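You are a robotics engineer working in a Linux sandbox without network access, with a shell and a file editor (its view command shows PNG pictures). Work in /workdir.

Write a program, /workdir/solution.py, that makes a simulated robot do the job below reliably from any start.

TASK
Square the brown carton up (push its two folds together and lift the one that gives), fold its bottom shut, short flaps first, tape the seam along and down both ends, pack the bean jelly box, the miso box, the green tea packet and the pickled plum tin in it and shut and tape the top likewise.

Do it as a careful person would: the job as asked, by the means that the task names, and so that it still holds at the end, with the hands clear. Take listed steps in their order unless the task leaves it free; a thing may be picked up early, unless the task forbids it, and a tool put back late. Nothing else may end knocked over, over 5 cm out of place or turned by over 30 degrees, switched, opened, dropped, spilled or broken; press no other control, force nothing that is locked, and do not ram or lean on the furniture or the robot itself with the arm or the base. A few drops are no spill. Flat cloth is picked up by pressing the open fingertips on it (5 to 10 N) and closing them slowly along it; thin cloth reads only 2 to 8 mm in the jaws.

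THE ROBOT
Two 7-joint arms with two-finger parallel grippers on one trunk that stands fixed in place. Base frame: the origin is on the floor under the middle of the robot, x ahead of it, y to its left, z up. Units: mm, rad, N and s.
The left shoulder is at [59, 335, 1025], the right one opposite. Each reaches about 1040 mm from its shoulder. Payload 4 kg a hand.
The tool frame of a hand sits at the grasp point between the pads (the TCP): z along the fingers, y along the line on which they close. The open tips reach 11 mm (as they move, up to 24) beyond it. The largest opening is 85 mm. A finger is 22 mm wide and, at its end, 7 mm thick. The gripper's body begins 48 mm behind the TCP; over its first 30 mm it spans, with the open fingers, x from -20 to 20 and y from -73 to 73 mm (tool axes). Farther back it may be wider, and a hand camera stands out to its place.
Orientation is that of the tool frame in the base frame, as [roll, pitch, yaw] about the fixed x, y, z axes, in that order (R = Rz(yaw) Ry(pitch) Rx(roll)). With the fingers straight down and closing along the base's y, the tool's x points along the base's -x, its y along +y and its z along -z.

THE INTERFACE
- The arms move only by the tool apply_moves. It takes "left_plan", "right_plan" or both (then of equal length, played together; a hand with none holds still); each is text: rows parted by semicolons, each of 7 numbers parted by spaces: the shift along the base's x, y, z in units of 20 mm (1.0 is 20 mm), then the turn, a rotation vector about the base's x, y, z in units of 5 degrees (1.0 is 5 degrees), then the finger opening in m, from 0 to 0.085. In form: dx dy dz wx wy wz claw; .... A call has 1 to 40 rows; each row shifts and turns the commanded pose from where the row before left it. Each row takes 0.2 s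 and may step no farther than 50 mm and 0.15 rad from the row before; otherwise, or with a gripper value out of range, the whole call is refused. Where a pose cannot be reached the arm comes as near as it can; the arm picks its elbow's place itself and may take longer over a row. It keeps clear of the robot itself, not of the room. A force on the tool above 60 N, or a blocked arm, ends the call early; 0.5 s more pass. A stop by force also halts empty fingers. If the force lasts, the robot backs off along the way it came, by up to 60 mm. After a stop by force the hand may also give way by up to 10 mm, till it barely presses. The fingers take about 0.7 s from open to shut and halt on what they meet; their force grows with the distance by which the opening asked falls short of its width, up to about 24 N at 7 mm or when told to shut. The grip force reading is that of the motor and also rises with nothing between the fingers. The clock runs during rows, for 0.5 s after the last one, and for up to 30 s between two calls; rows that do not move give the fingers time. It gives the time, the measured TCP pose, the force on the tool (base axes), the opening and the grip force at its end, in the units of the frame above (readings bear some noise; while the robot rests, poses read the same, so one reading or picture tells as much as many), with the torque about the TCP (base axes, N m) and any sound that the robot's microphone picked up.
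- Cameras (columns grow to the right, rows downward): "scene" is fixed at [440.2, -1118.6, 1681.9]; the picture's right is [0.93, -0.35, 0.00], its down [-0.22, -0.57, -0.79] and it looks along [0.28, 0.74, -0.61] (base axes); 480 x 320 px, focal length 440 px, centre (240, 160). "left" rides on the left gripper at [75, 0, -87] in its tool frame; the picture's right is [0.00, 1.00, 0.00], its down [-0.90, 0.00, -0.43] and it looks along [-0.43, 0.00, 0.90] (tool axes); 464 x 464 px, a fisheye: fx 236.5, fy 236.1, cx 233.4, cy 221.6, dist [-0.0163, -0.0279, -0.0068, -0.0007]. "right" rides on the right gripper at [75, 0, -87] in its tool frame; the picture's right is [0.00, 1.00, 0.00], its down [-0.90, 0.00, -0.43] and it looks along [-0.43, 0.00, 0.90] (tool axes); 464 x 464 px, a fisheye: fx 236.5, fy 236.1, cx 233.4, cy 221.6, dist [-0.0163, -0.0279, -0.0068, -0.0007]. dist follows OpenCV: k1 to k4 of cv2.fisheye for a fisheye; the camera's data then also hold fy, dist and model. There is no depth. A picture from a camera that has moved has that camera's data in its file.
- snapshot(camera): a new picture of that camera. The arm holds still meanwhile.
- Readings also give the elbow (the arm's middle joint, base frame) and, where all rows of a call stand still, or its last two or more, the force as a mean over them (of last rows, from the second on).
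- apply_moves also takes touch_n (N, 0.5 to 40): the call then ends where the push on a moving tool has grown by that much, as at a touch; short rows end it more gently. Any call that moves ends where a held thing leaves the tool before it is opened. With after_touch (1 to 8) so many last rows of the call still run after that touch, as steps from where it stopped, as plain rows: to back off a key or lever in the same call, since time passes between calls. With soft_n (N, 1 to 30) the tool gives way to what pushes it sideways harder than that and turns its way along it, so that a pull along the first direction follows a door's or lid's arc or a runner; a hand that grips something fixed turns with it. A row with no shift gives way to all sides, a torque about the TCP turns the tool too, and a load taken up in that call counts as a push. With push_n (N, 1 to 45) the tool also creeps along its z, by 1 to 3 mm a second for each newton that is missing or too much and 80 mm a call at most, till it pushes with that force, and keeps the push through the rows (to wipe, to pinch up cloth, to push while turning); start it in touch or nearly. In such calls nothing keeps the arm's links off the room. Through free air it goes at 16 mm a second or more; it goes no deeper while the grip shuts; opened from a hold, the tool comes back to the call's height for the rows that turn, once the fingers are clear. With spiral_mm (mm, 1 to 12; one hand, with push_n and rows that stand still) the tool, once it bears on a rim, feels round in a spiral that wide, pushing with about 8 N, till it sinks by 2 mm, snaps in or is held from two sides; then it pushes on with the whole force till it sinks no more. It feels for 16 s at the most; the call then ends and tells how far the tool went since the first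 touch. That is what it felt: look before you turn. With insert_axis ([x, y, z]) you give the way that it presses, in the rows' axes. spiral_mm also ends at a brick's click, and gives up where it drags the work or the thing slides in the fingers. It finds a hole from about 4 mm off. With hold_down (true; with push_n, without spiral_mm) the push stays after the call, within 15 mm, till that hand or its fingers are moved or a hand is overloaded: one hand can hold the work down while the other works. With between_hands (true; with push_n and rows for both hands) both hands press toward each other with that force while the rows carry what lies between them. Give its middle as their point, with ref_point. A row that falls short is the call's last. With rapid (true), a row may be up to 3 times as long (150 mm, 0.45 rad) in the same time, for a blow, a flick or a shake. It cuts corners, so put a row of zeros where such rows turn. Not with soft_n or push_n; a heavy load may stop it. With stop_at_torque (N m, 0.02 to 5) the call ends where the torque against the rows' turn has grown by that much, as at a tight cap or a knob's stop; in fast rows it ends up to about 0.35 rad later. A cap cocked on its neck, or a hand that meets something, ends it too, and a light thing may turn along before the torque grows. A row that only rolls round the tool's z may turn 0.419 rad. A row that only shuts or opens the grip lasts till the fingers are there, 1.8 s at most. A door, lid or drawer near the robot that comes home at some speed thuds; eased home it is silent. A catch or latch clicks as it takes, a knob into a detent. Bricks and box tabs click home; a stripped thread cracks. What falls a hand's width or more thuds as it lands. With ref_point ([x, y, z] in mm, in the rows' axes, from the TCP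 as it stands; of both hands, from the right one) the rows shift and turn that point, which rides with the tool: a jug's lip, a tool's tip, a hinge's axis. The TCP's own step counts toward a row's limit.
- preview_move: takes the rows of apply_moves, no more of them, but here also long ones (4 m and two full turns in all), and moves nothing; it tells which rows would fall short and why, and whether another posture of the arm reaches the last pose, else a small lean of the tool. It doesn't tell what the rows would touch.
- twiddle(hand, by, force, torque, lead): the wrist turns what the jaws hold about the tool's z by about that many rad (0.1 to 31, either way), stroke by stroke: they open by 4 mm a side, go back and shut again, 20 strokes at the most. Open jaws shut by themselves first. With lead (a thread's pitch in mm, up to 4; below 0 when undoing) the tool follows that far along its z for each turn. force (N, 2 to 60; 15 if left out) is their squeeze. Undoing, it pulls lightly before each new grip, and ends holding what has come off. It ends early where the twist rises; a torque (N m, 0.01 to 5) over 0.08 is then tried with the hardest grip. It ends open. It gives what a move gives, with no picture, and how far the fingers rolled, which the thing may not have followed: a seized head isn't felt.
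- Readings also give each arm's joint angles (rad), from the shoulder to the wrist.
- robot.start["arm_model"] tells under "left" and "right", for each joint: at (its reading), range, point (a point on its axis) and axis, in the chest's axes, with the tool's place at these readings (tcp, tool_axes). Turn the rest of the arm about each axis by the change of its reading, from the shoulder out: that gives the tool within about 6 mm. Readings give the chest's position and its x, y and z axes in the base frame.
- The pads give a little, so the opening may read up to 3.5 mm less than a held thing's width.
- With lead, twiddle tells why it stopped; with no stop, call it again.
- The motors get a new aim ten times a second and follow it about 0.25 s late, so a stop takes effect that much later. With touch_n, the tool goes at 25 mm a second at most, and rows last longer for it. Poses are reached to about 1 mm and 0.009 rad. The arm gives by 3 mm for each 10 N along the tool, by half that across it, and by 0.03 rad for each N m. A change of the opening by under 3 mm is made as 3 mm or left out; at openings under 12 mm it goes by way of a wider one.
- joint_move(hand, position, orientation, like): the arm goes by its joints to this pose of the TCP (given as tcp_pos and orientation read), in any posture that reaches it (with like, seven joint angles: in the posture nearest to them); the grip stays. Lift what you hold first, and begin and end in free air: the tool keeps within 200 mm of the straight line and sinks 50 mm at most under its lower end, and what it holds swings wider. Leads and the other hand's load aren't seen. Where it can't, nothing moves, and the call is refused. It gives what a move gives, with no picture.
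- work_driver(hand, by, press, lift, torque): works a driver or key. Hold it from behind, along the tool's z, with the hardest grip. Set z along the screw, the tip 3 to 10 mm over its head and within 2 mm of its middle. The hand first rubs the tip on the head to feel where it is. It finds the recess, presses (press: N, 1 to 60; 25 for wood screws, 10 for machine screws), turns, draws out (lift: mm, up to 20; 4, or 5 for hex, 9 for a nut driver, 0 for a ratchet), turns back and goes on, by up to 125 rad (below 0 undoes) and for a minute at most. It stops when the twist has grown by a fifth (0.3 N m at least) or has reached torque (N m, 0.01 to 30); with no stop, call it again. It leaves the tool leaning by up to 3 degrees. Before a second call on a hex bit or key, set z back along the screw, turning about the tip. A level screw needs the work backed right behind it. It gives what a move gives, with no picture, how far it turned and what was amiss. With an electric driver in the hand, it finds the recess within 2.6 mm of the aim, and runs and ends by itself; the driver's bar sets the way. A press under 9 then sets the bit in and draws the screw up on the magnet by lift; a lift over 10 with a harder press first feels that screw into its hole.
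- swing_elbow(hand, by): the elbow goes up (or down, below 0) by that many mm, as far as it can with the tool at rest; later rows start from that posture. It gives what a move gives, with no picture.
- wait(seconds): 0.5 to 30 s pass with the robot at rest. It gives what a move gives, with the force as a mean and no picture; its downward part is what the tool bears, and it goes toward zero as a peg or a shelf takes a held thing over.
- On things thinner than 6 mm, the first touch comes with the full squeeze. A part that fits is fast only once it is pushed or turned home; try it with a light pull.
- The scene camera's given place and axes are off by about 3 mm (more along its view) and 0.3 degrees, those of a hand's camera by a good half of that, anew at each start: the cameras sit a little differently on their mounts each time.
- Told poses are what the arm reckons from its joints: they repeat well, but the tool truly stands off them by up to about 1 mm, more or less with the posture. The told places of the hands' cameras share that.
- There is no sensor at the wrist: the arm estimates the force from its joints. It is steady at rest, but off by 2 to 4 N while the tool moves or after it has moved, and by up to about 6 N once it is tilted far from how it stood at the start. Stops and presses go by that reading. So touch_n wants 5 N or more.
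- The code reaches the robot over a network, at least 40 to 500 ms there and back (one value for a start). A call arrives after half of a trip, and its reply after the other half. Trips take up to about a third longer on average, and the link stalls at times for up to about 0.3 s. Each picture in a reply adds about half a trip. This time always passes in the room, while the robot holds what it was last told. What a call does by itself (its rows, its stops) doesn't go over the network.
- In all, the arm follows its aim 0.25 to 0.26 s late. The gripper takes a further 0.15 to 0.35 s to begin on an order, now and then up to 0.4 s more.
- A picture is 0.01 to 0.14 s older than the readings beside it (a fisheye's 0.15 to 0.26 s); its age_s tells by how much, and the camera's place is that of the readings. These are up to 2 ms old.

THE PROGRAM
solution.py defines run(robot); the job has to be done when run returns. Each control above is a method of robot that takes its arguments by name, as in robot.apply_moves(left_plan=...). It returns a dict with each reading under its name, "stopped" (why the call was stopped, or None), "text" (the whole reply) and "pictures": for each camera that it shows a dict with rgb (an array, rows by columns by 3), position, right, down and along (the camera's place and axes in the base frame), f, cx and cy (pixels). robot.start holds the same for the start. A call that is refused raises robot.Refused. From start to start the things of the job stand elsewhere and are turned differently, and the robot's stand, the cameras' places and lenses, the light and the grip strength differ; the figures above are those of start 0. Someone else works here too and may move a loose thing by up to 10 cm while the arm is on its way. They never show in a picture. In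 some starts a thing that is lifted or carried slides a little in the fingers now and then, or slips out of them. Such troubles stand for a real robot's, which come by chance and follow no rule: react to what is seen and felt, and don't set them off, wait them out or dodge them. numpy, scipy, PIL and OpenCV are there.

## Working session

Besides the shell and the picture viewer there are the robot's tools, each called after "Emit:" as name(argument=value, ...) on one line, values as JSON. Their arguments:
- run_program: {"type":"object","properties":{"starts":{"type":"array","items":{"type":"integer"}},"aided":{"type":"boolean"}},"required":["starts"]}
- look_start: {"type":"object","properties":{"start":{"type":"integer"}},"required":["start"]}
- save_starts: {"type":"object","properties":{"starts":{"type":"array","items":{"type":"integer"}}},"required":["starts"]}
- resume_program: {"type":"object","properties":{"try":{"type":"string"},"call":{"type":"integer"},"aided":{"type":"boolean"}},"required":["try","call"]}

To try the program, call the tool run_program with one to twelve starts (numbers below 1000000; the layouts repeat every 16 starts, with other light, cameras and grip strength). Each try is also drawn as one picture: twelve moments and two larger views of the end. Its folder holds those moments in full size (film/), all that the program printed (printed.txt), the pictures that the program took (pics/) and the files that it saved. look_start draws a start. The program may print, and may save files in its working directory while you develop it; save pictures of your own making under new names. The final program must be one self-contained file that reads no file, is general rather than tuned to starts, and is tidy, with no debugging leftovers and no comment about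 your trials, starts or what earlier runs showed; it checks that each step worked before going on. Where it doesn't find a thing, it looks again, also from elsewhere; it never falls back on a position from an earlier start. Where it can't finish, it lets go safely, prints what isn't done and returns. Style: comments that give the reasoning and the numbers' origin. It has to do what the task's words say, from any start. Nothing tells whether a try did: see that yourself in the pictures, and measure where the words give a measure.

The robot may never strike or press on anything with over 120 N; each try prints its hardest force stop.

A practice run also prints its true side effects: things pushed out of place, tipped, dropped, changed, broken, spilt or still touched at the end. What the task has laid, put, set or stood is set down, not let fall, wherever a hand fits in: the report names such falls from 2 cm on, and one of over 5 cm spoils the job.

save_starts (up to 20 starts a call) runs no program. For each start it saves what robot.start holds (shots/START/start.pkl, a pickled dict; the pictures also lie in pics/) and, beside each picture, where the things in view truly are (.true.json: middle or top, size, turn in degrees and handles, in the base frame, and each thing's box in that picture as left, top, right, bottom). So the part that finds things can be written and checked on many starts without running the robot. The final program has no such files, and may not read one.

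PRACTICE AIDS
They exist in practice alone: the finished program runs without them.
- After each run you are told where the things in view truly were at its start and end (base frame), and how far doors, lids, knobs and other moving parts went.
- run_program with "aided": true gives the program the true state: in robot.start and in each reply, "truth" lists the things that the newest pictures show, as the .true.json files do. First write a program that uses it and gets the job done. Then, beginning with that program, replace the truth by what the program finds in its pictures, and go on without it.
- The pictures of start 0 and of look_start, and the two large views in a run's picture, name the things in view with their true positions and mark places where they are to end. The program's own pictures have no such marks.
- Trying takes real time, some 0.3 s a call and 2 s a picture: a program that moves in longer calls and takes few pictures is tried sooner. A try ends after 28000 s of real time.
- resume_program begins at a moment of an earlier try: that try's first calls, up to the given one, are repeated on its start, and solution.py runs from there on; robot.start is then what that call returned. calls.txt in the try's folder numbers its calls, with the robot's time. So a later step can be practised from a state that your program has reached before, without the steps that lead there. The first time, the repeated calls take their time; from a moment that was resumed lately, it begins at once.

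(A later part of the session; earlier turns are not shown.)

```bash
cd /workdir; cat tmp/v5.txt | tail -80; wc -l src/*.py
```

```text
   143 src/10_geometry.py
   178 src/20_body.py
   185 src/30_things.py
   213 src/40_planner.py
   145 src/50_motion.py
   254 src/60_vision.py
   449 src/70_plans.py
   574 src/80_job.py
    11 src/90_run.py
  2152 total
```

```bash
cd /workdir; cat src/80_job.py src/90_run.py
```

```text
# ---------------------------------------------------------------------------------------
# Knowing where things are
# ---------------------------------------------------------------------------------------

class Scene:
    """Where everything is thought to be, and the looking that keeps that true."""

    def __init__(self, robot):
        self.bot = Bot(robot)
        self.greys = dict.fromkeys(HANDS, GREY)
        self.room = self.carton = None
        self.things = {}    # by name, what lies about
        self.packed = {}    # by name, what is in the carton, in the carton's own frame
        self.grip = None    # while the right hand has the gun: the tool's place and axes in the gun's frame
        self.busy = set()   # the hands that hold flaps down

    def contents(self, carton=None):
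        carton = carton or self.carton
        return [thing.turned(carton.axes, carton.centre + carton.axes @ thing.centre) for thing in self.packed.values()]

    def around(self, carton=None, without=()):
        """Everything that can be bumped into. Things that are to stay untouched count larger, by what they may be off."""
        carton = carton or self.carton
        unexplored = self.room.table + np.r_[70 * Z, np.zeros(12)]
        return np.vstack([self.room.table, self.room.rest, carton.solids() if carton else unexplored]
                         + [thing.solids() for thing in self.contents(carton)]
                         + [thing.solids(9 if name == TRAY else 4) for name, thing in self.things.items() if name not in without])

    def nearest(self, point):
        """The hands, the one with the shorter way to a point first."""
        return sorted(HANDS, key=lambda h: norm(self.bot.arms[h].shoulder - point))

    def view(self, hand):
        self.bot.call("snapshot", camera=hand)
        return View(self.bot.last["pictures"][hand], np.vstack([self.bot.balls(h, False) for h in HANDS]), self.greys[hand])

    def look_at(self, hand, target, turned=0):
        """Takes a hand to where it sees a point from as high above as it can."""
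        bot, solids = self.bot, self.around()
        home = bearing(bot.arms[hand].shoulder - target) + turned
        looks = ((plan_look, bot, hand, target, solids, bot.told[hand].gap, (300, 420), (home - 50, home + 50), (0, lean)) for lean in (20, 45, 65))
        bot.begin(best_plan(bot, "look", looks), solids)

    def stand_back(self, hand):
        """Takes a hand out of the other one's way, to where it sees the carton."""
        solids = self.around()
        look = (plan_look, self.bot, hand, self.carton.centre, solids, self.bot.told[hand].gap)
        self.bot.begin(best_plan(self.bot, "stand back", [look]), solids)

    def hiding(self, name):
        """The blocks that may hide a thing."""
        others = [self.carton, *self.contents(), *self.things.values()]
        return np.vstack([NOTHING] + [thing.solids() for thing in others if thing and thing.name not in (name, TRAY)])

    def search(self, guesses, views, reach=120, swing=30):
        """Finds a thing near one of some guesses; where these views don't show it, free hands look again from elsewhere.

        Gives the thing, and whether the hands could stay where they were.
        """
        name, centre = guesses[0].name, guesses[0].centre
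        hands = [h for h in self.nearest(centre) if h not in self.busy | self.bot.carrying]
        for again, turned in enumerate((0, 60, -60, 0, 120, None)):
            thing, fit = find(views, guesses, self.hiding(name), reach + 40 * again, min(swing + 30 * again, 180), self.bot.random)
            # It takes less to show that a thing is where it was.
            if fit.convincing(0.33 if near(thing, guesses[0]) else 0.44 - 0.015 * again):
                return thing, not again
            if turned is None or not hands:
                raise Trouble("I could not find the " + name)
            hand = hands[again // 3 % len(hands)]
            with contextlib.suppress(NoWay):
                self.look_at(hand, centre, turned)
            views = [self.view(hand)]

    def review(self, views, but):
        """Looks at whatever else lies near the hands. Tells whether all of it is still where it was."""
        still = True
        for name, thing in self.things.items():
            if name != but and min(distance(self.bot.place(h), thing.solids()) for h in HANDS) < 170:
                seen, fit = find(views, [thing], self.hiding(name), 110, 30, self.bot.random)
                if fit.convincing(0.55):
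                    self.things[name], still = seen, still and near(seen, thing, 8, 180 if name == TIN else 6)
        return still

    def survey(self):
        """The tray is looked for on the table's left third, the carton on its middle and the gun on its right."""
        room = self.room = find_room([View(picture) for picture in self.bot.robot.start["pictures"].values()])
        at = lambda left, depth=180: room.corner + room.deep * col(depth) + room.leftward * col(left)
        for hand, left in zip(HANDS, (-330, -950)):
            self.look_at(hand, at(left))
        views, random = [], self.bot.random
        for hand in HANDS:
            view = self.view(hand)
            self.greys[hand] = view.grey(at(random.uniform(-1350, -20, 3000), random.uniform(30, 400, 3000)))
            views.append(view.against(self.greys[hand]))
        # Flat cartons lie with their bottom flaps toward the packer.
        flat = Carton(at(-650), np.column_stack([room.leftward, Z, room.deep]), 2).resting()
        carton = self.search([flat], views, 250, 50)[0]
        for name, left, swing in ((GUN, -950, 90), (TRAY, -330, 90)):
            self.things[name] = self.search([Thing(name, at(left), turn(Z, room.yaw)).resting()], views, 250, swing)[0]
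        for name in GOODS:
            guess = Thing(name, self.things[TRAY].centre, self.things[TRAY].axes).resting(TABLE + TRAY_FLOOR)
            self.things[name] = self.search([guess], views, 120, 90)[0]
        self.carton = carton

    def see_carton(self, *rivals):
        """Looks where the carton is, or whether one of these rival states is nearer the truth.

        Tells whether the hands, and the things beside them, have stayed where they were.
        """
        views = [self.view(h) for h in HANDS]
        if not self.busy:
            self.carton, stayed = self.search([self.carton, *rivals], views)
            return stayed and self.review(views, "carton")
        # Held down, it can't have gone far; and the hands that hold it may see next to nothing of it.
        carton, fit = find(views, [self.carton], NOTHING, 10, 4, self.bot.random)
        if fit.convincing() and near(carton, self.carton, 40, 15):
            self.carton = carton
        return True

    def see_flaps(self, walls):
        """Measures how far some upper flaps are folded, and gives the least of their angles."""
        views = [self.view(h) for h in HANDS]
        for wall in walls:
            state = lambda n: self.carton.folded(wall, n[3]).moved(n * (1, 1, 1, 0))
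            fits = [Fit(views, lambda n: state(n).looks(), Carton.colours, (0, 0, 0, angle), (5, 5, 3, 7), NOTHING, self.bot.random)
                    for angle in range(0, 91, 10)]
            # Without clear evidence to the contrary, the flap is where it should be.
            best = max(fits, key=lambda f: f.worth - min(abs(f.numbers[3] - self.carton.flaps[1, wall]) / 4, 5))
            if best.convincing():
                self.carton = state(best.numbers)
        return self.carton.flaps[1, walls].min()

    def see_thing(self, name, hand):
        """The same for any other thing."""
        views = [self.view(hand)]
        self.things[name], stayed = self.search([self.things[name]], views, swing=45)
        return stayed and self.review(views, name)

    def hold_gun(self, grip):
        """Notes how the right hand holds the gun, or (None) that it doesn't."""
        self.grip = grip
        self.bot.arms["right"].load = (np.zeros((0, 5)) if grip is None
                                       else np.hstack([(GUN_BALLS[:, :3] - grip[0]) @ grip[1], GUN_BALLS[:, 3:]]))

    def see_grip(self):
        """Between the pads the gun can slide two ways and pivot. Tells whether its roller is still where it was."""
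        place, tool, grip, view = self.bot.place("right"), self.bot.tool("right"), self.grip, self.view("right")
        slid = lambda n: (grip[0] + vec(n[0], 0, n[1]), turn(Y, n[2]) @ grip[1])

        def gun(held):
            return Thing(GUN, place - tool @ held[1].T @ held[0], tool @ held[1].T)

        fits = [Fit([view], lambda n: gun(slid(n)).looks(), gun(grip).colours, (along, 0, pivot), (5, 5, 4), NOTHING, self.bot.random)
                for pivot in range(-32, 33, 8) for along in (-20, 0, 20)]
        best = max(fits, key=lambda f: f.worth - norm(f.numbers) / 4)
        if best.support < 0.45:
            raise Trouble("the tape gun is not in the hand as it should be")
        self.hold_gun(slid(best.numbers))
        roller = [held.centre + held.axes @ ROLLER for held in (gun(grip), gun(self.grip))]
        return norm(roller[1] - roller[0]) < 5


# ---------------------------------------------------------------------------------------
# The job
# ---------------------------------------------------------------------------------------

class Job(Scene):
    def __init__(self, robot):
        super().__init__(robot)
        self.spot = self.seam = self.holding = None
        self.gun_home = self.gun_taken = None       # where the gun belongs, and where it was picked up

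    def prepare(self, what, plans, name="carton", hand=None):
        """Plans a step and goes to its start. There, and again just above a thing, it looks whether that has been moved."""
        def unmoved():
            stayed = self.see_thing(name, hand) if hand else self.see_carton()
            return stayed and plan.follow(planned, self.things.get(name, self.carton))

        for _ in range(5):
            planned, plan = self.things.get(name, self.carton), best_plan(self.bot, what, plans())
            self.bot.begin(plan, self.around())
            if unmoved():
                if "hover" not in plan.stages:
                    return plan
                self.bot.play(plan, "hover")
                if unmoved():
                    return plan
        raise Trouble("the %s kept moving" % name)

    def check_squeeze(self, leftward, least):
        """Whether something between the hands holds them apart, by least mm more than they were told."""
        bot = self.bot
        return sum(SIDE[h] * (bot.place(h) - bot.told[h].place) @ leftward for h in HANDS) > least

    def check_there(self, hand, slack):
        """Whether nothing keeps a hand more than slack mm from where it was told to be."""
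        return norm(self.bot.place(hand) - self.bot.told[hand].place) < slack

    def check_heard(self, sound, plan, *stages, **options):
        """Whether playing these stages makes a sound."""
        before = self.bot.heard.count(sound)
        self.bot.play(plan, *stages, **options)
        return self.bot.heard.count(sound) > before

    def check_gap(self, hand, width):
        return -4.5 < self.bot.gap(hand) - width < 3

    def take(self, plan, stage, hand, width):
        """Goes down round a thing, feeling for anything in the way, and grips it."""
        bot = self.bot
        if not bot.play(plan, stage, step=8, touch_n=9):
            bot.grip(**{hand: 0})
            if self.check_gap(hand, width):
                return
        bot.go({hand: plan.poses("hover")[hand]})
        raise Trouble("the fingers did not get hold of it")

    def choose_spot(self):
        """Where the standing carton is worked on, and which way its seam runs.

        It has to stand on the table, clear of tray and gun, within both arms' reach; and the right
        wrist's straight way of 510 mm while taping has to stay in the ring that the wrist can reach.
        """
        room, arms = self.room, self.bot.arms
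        depth, left, seam = (a.ravel() for a in np.meshgrid(np.arange(100, 260, 10), np.arange(-1300, -200, 10), np.arange(-60, 21, 3)))
        centre = room.corner + room.deep * col(depth) + room.leftward * col(left)
        far, across = heading(seam), heading(seam + 90)
        outline = centre[:, None] + np.stack([far * a * LONG / 2 + across * b * WIDE / 2
                                              for a in (-1, 0, 1) for b in (-1, 0, 1)], 1)
        wrist = [centre + far * a - across * 268 + Z * z - arms["right"].shoulder
                 for a, z in ((170, 480), (-200, 480), (-390, 290))]
        handle = centre[:, None] - far[:, None] * col([280, 330, 380]) + Z * 250
        span = {h: norm(level(centre - arms[h].shoulder)) for h in HANDS}
        scores = np.array([(room.depth(outline).min(1) + 35) / 20, (distance(outline, self.things[TRAY].solids()).min(1) - 15) / 35,
                           (distance(outline + Z * 30, self.things[GUN].solids()).min(1) - 30) / 50, (distance(handle, room.rest).min(1) - 20) / 30,
                           (REACH[1] - norm(wrist[0])) / 40, (np.minimum(norm(wrist[1]), norm(wrist[2])) - REACH[0]) / 42])
        merit = np.minimum(scores.min(0), 1) - np.maximum(span["left"], span["right"] - 80) / 300 - np.abs(seam + 30) / 300
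        self.spot, self.seam = centre[merit.argmax()], float(seam[merit.argmax()])

    def handier(self):
        """Where a push on its far edge can take the flat carton so that its folds are nearer to the arms and have room."""
        carton, room = self.carton, self.room
        length, yaw, slip = (a.ravel() for a in np.meshgrid(np.arange(40, 170, 10), np.arange(-36, 37, 3), np.arange(-15, 16, 5)))
        start = bearing(carton.axes[:, 2])
        way = -heading(start + yaw / 2 + slip) * col(length)

        def at(t, along, far):
            return carton.centre + way * t + heading(start + yaw * t + 90) * along + heading(start + yaw * t) * far

        half = (LONG + WIDE) / 2
        sides = lambda t: np.stack([at(t, a, f) for a in (-half, half) for f in np.linspace(-1, 1, 9) * (HIGH / 2 + FLAP)], 1)
        gaps = [distance(sides(t), np.vstack([self.things[TRAY].solids(), self.things[GUN].solids()])).min(1) for t in (0.3, 0.6, 1)]
        folds = {h: at(1, half * SIDE[h], 0) for h in HANDS}
        # An arm that leans by 30 degrees reaches 860 mm over the table; a turn takes 3 mm of way for each degree.
        scores = ([(930 - norm(level(folds[h] - self.bot.arms[h].shoulder))) / 70 for h in HANDS]
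                  + [(room.depth(folds[h]) - 45) / 20 for h in HANDS]
                  + [gaps[0] / 10, gaps[1] / 15, gaps[2] / 50, np.where(3 * np.abs(yaw) > length, -9, 9)])
        best = (np.minimum(1, np.min(scores, 0)) - length / 800 - np.abs(yaw) / 300 - np.abs(slip) / 150).argmax()
        return carton.turned(turn(Z, yaw[best]), carton.centre + way[best])

    def squarings(self):
        # Leaning over at 135 degrees, the left wall must pass above the tray and what is on it.
< truncated lines 265-290 >
...2] - bot.place(h)[2] + higher * (h == "right")) for h in HANDS}
        for stage, least in (("squeeze", 8), ("crack", 6)):
            bot.play(plan, stage, shift=shift, step=3)
            if not self.check_squeeze(leftward, least):
                bot.retreat()
                return
        bot.play(plan, "raise", step=7, angle=0.06)
        bot.play(plan, "let go", step=25)
        bot.play(plan, "beyond", step=8)
        bot.call("wait", seconds=15)    # card creeps: the creases take their set only after some seconds
        bot.play(plan, "back", step=8)
        bot.play(plan, "leave")
        flat, self.carton = self.carton, plan.outcome().but(skew=88).resting()
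        self.see_carton(flat)

    def square(self):
        """A tip that is too high passes over the fold, one that is too low gives it no lever: so other heights are tried.

        Where the hands can't get at both folds, the carton is first slid toward the table's edge.
        """
        heights = [0, -1.3, 1.3, -2.6, 0]
        for _ in range(8):
            if self.carton.skew > 70 or not heights:
                break
            try:
                self.lift_fold(heights[0])
                del heights[0]
            except NoWay:
                self.slide_carton()
        if self.carton.skew < 70:
            raise Trouble("the carton's fold did not give")

    def quarter_turn(self, index, end):
        """Turns the carton about one of its axes (by index) toward having its end (+1 or -1) up."""
        def plans():
            carton = self.carton
            axis = carton.axes[:, index] * np.sign(carton.axes[:, index] @ heading(self.room.yaw / 2 + 90))
            senses = [s for s in (1, -1) if (turn(axis, 90 * s) @ carton.axes[:, 2])[2] * end > -0.5]
            wanted = wrap(self.seam + 90 * index - bearing(axis), 180)
            for yaw, spot in ((np.clip(wanted, -25, 25), self.spot), (0, carton.centre)):
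                for driver, sense in itertools.product(self.nearest(carton.centre), senses):
                    yield (plan_quarter_turn, carton, axis, sense, driver, yaw, spot, self.around)

        plan = self.prepare("turn the carton", plans)
        self.bot.play(plan, "near")
        self.bot.play(plan, "take", step=5)
        self.bot.play(plan, "turn", step=12, angle=0.07)
        self.bot.play(plan, "set", step=5)
        self.bot.play(plan, "leave")
        unturned, self.carton = self.carton, plan.outcome()
        self.see_carton(unturned.but(centre=level(self.carton.centre, unturned.centre[2])))

    def stand(self, end):
        """Turns the carton till its end (+1 or -1, in its present frame) is up."""
        for _ in range(5):
            upright = self.carton.axes[2]
            if upright[2] * end > 0.7:
                return
            self.quarter_turn(0 if abs(upright[1]) > 0.7 else 1, end)
        raise Trouble("the carton would not turn")

    def put_in_place(self):
        """Draws the standing carton to the spot, its seam the right way; and sets it square, unless tape does that."""
        def plans():
            carton = self.carton
            upright = [i for i in range(4) if carton.flaps[1, i] < 15]
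            for yaw in sorted((self.seam, self.seam + 180), key=lambda a: abs(wrap(a - bearing(carton.axes[:, 0])))):
                goal = carton.turned(turn(Z, yaw - bearing(carton.axes[:, 0])), level(self.spot, carton.centre[2]))
                for wall in sorted(upright, key=lambda i: norm(carton.wall(i)[0] - bot.arms[hand].shoulder) + 100 * (i % 2)):
                    walls = {hand: wall, OTHER[hand]: (wall + 2) % 4} if both else {hand: wall}
                    yield plan_drag, walls, carton, goal.but(skew=90) if both else goal, self.around

        bot = self.bot
        for attempt in range(5):
            self.carton = self.carton.facing(self.seam)
            off, turned = norm(level(self.carton.centre - self.spot)), abs(bearing(self.carton.axes[:, 0]) - self.seam)
            askew = self.carton.flaps[0].min() < 45 and abs(self.carton.skew - 90) > 2.2 + attempt / 4
            if off < 14 and turned < 4 and not askew:
                return
            both = askew and off < 40 and turned < 12
            hand = self.nearest(self.spot)[1 if both else 0]
            if not both:
                self.stand_back(OTHER[hand])
            plan = self.prepare("move the carton", plans)
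            bot.play(plan, "near", step=12)
            bot.grip(**dict.fromkeys(plan.ways, 0))
            bot.play(plan, "drag", "set", gap=0, step=12, angle=0.07)
            bot.grip(**dict.fromkeys(plan.ways, 26))
            bot.play(plan, "leave")
            self.carton = plan.outcome()
            self.see_carton()
        raise Trouble("the carton would not go to its place")

    def deepest(self, wall):
        """How far a short flap can be folded in before its tip meets what is packed."""
        inward = self.carton.axes[:, 0] * (2 - wall)
        tops = [corners(thing.solids())[..., 2].max() for thing in self.contents() if (thing.centre - self.carton.centre) @ inward > 0]
        room = self.carton.flap(wall)[0][2] - max(tops, default=0) - 3
        return 90 + np.degrees(np.arcsin(min(room / FLAP, 0.45)))

    def crease(self):
        """Folds each short flap in, so that it stays more than half shut."""
        bot = self.bot
        for _ in range(5):
            self.put_in_place()
            wall = min((1, 3), key=lambda i: (self.carton.flaps[1, i] > 45, self.deepest(i)))
            if self.carton.flaps[1, wall] > 45:
                return
            hand = self.nearest(self.carton.centre)[0]
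            if self.carton.flaps[1].max() < 10:
                self.stand_back(OTHER[hand])
            plan = self.prepare("fold a short flap", lambda: [(plan_crease, hand, self.carton, wall, self.deepest(wall) - less, self.around)
                                                             for less in (0, 8)])
            bot.play(plan, "near")
            bot.play(plan, "fold", step=6, angle=0.06)
            if self.check_there(hand, 9):
                bot.call("wait", seconds=8)     # for the crease to take its set
            bot.play(plan, "leave", step=12)
            self.carton = plan.outcome()
            self.see_flaps([wall])
        raise Trouble("a short flap would not fold")

    def shut(self):
        """Folds the upper flaps, short ones first, and leaves the left hand holding them."""
        self.crease()
        bot = self.bot
        holder, helper = self.nearest(self.carton.centre)
        plan = self.prepare("hold the short flaps down",
                            lambda: [(plan_span, holder, self.carton, wall, self.around) for wall in sorted((1, 3), key=self.deepest)])
        bot.play(plan, "near")
        bot.play(plan, "catch", "span", step=5, angle=0.05)
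        self.carton, self.busy = plan.outcome(), {holder}
        first = self.prepare("fold a long flap", lambda: [(plan_long_flap, helper, self.carton, self.around, bot.told[holder])])
        bot.play(first, "near", only=helper, step=10)
        bot.play(first, "bend", "fold", "press", only=helper, step=6, angle=0.06)
        bot.play(first, "withdraw", only=holder)
        if helper == "left":
            bot.play(first, "turn", only=helper, step=6)
        self.carton, self.busy = first.outcome(), {helper}
        later = bot.arms["left"].balls(first.joints["left"][-1], 62) if helper == "left" else bot.balls("right")
        second = self.prepare("fold a long flap", lambda: [(plan_long_flap, holder, self.carton, self.around, None, later)])
        bot.play(second, "near", step=10)
        bot.play(second, "bend", "fold", "press", "turn", step=6, angle=0.06)
        folds = {helper: first, holder: second}
        bot.play(folds["left"], "spread", "hold", only="left", step=5)
        bot.play(folds["right"], "leave", only="right")
        self.holding, self.busy = folds["left"].poses("spread")["left"][-1], {"left"}
        self.carton = self.carton.folded([0, 1, 2, 3], 90)
        self.see_carton()

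    def slide_gun(self, goal):
        """goal() gives where the gun is to lie."""
        bot = self.bot
        plan = self.prepare("slide the tape gun", lambda: [(plan_gun_slide, self.things[GUN], goal(), self.around(without=[GUN]))], GUN, "right")
        self.take(plan, "on", "right", 22)
        bot.play(plan, "slide", gap=0, step=8, angle=0.04)
        bot.grip(right=50)
        bot.play(plan, "leave")
        self.things[GUN] = plan.outcome()

    def take_gun(self):
        """The gun is carried by a steep grip; where the arm doesn't reach that, it first slides the gun nearer."""
        def excess():
            way = bot.arms["right"].shoulder - at_gun(self.things[GUN], grip, 0).back(WRIST).place
            return unit(level(way)), norm(way) - REACH[1] + 20

        def nearer():
            home.append(self.things[GUN])
            return home[-1].turned(np.eye(3), home[-1].centre + excess()[0] * (excess()[1] + 15))

        bot, grip, home = self.bot, gun_grip(), []
        if excess()[1] > 0:
            self.slide_gun(nearer)
            self.gun_home = self.gun_home or home[-1]
        plan = self.prepare("take the tape gun", lambda: [(plan_gun, self.things[GUN], grip, self.around())], GUN, "right")
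        self.take(plan, "on", "right", 22)
        self.gun_taken = self.things.pop(GUN)
        self.hold_gun(grip)
        bot.carrying.add("right")
        bot.play(plan, "up", gap=0, step=10)
        self.see_grip()

    def tape(self):
        bot, solids = self.bot, self.around()
        for _ in range(4):
            plan = best_plan(bot, "tape the seam", [(plan_tape, self.carton, self.grip, self.holding, solids)])
            bot.begin(plan, solids)
            if self.see_grip():
                break
        bot.play(plan, "stick", "on", step=6, angle=0.05)
        bot.play(plan, "make way", step=12)
        bot.play(plan, "brace", step=6)
        bot.play(plan, "along", "off", step=7, angle=0.05)
        if not any(self.check_heard("snap", plan, stage, step=4, angle=0.03) for stage in ("cut", "cut again")):
            raise Trouble("the blade did not cut the tape")
        bot.play(plan, "leave", step=10)
        bot.play(plan, "let go")
        self.busy = set()

    def put_gun_back(self):
        bot, solids = self.bot, self.around()
        self.see_grip()
        self.stand_back("left")
        for _ in range(4):
            grip = self.grip
            self.hold_gun(None)     # the plan is to bring the gun to the table, not to keep it clear of it
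            plan = best_plan(bot, "put the tape gun back", [(plan_gun, self.gun_taken, grip, solids, 0)])
            self.hold_gun(grip)
            bot.begin(plan, solids)
            if self.see_grip():
                break
        lying = plan.poses("on")["right"][0]
        bot.go({"right": [lying + Z * 15]})
        bot.go({"right": [lying + Z * -2]}, step=3)
        bot.carrying.clear()
        self.hold_gun(None)
        self.things[GUN] = self.gun_taken
        bot.grip(right=50)
        bot.go({"right": [p.opened(50) for p in plan.poses("start", "hover")["right"][::-1]]})
        self.see_thing(GUN, "right")

    def slide_gun_home(self):
        if self.gun_home:
            self.slide_gun(lambda: self.gun_home)

    def foot(self, name):
        """Where a thing is to stand. The hand fits in only on the carton's middle line, so there are two stacks.

        They are kept as low as can be, for the short flaps must dip in to take a crease.
        """
        carton, rest = self.carton, [name] + [other for other in GOODS if other in self.things and other != name]
        tops = {half: sum(t.outline()[0][2] for t in self.packed.values() if t.centre[0] * half > 0) for half in (1, -1)}
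        heights = np.array([self.things[other].outline()[0][2] for other in rest])
        halves = min(itertools.product((1, -1), repeat=len(rest)),
                     key=lambda halves: max(top + heights @ np.equal(halves, half) for half, top in tops.items()))
        return carton.centre + carton.axes[:, 0] * halves[0] * 46 + Z * (SUNK - HIGH / 2 + tops[halves[0]])

    def pack(self, name):
        bot = self.bot
        hand, other = self.nearest(self.things[name].centre)
        self.stand_back(other)
        self.see_carton()
        carton = self.carton
        plan = self.prepare("pack the " + name, lambda: [(plan_pack, hand, self.things[name], carton, self.foot(name),
                                                          self.around(without=[TRAY]), self.around(without=[name]))], name, hand)
        width = self.things[name].outline()[0][1]
        self.take(plan, "near", hand, width)
        bot.carrying.add(hand)
        bot.play(plan, "lift", gap=0, step=12)
        plan.follow(carton, carton)
        bot.play(plan, "carry", gap=0, step=18)
        bot.play(plan, "in", gap=0, step=10)
        bot.play(plan, "down", gap=0, step=4, shift={hand: -3 * Z}, touch_n=7)
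        bot.carrying.clear()
        bot.grip(**{hand: width + 9})
        bot.play(plan, "leave", step=15)
        del self.things[name]
        self.packed[name] = plan.result.turned(carton.axes.T, (plan.result.centre - carton.centre) @ carton.axes)

    def manage(self, name, step):
        """Tells whether a step got done. After trouble it is begun anew, from how things then stand."""
        for _ in range(3):
            try:
                step()
                return True
            except Trouble as trouble:
                print("As I went to %s: %s." % (name, trouble))
                with contextlib.suppress(Trouble):
                    self.bot.retreat()
        return False

    def give_up(self):
        with contextlib.suppress(Trouble):
            if self.grip:
                self.put_gun_back()

    def steps(self):
        seal = lambda end: [("shut the " + end, self.shut), ("take the tape gun", self.take_gun),
                            ("tape the " + end, self.tape), ("put the tape gun back", self.put_gun_back)]
        return ([("find the things", self.survey), ("choose where to work", self.choose_spot), ("square the carton", self.square),
                 ("stand the carton bottom up", lambda: self.stand(-1)), ("put it in place", self.put_in_place)]
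                + seal("bottom")
                + [("turn the carton over", lambda: self.stand(-1)), ("put it in place", self.put_in_place)]
                + [("pack the " + name, lambda name=name: self.pack(name)) for name in GOODS]
                + seal("top") + [("slide the tape gun home", self.slide_gun_home)])


def run(robot):
    job = Job(robot)
    steps = job.steps()
    for k, (name, step) in enumerate(steps):
        if not job.manage(name, step):
            job.give_up()
            print("Not done: %s." % "; ".join(name for name, _ in steps[k:]))
            return
    print("The carton is packed, and taped shut at both ends.")
```

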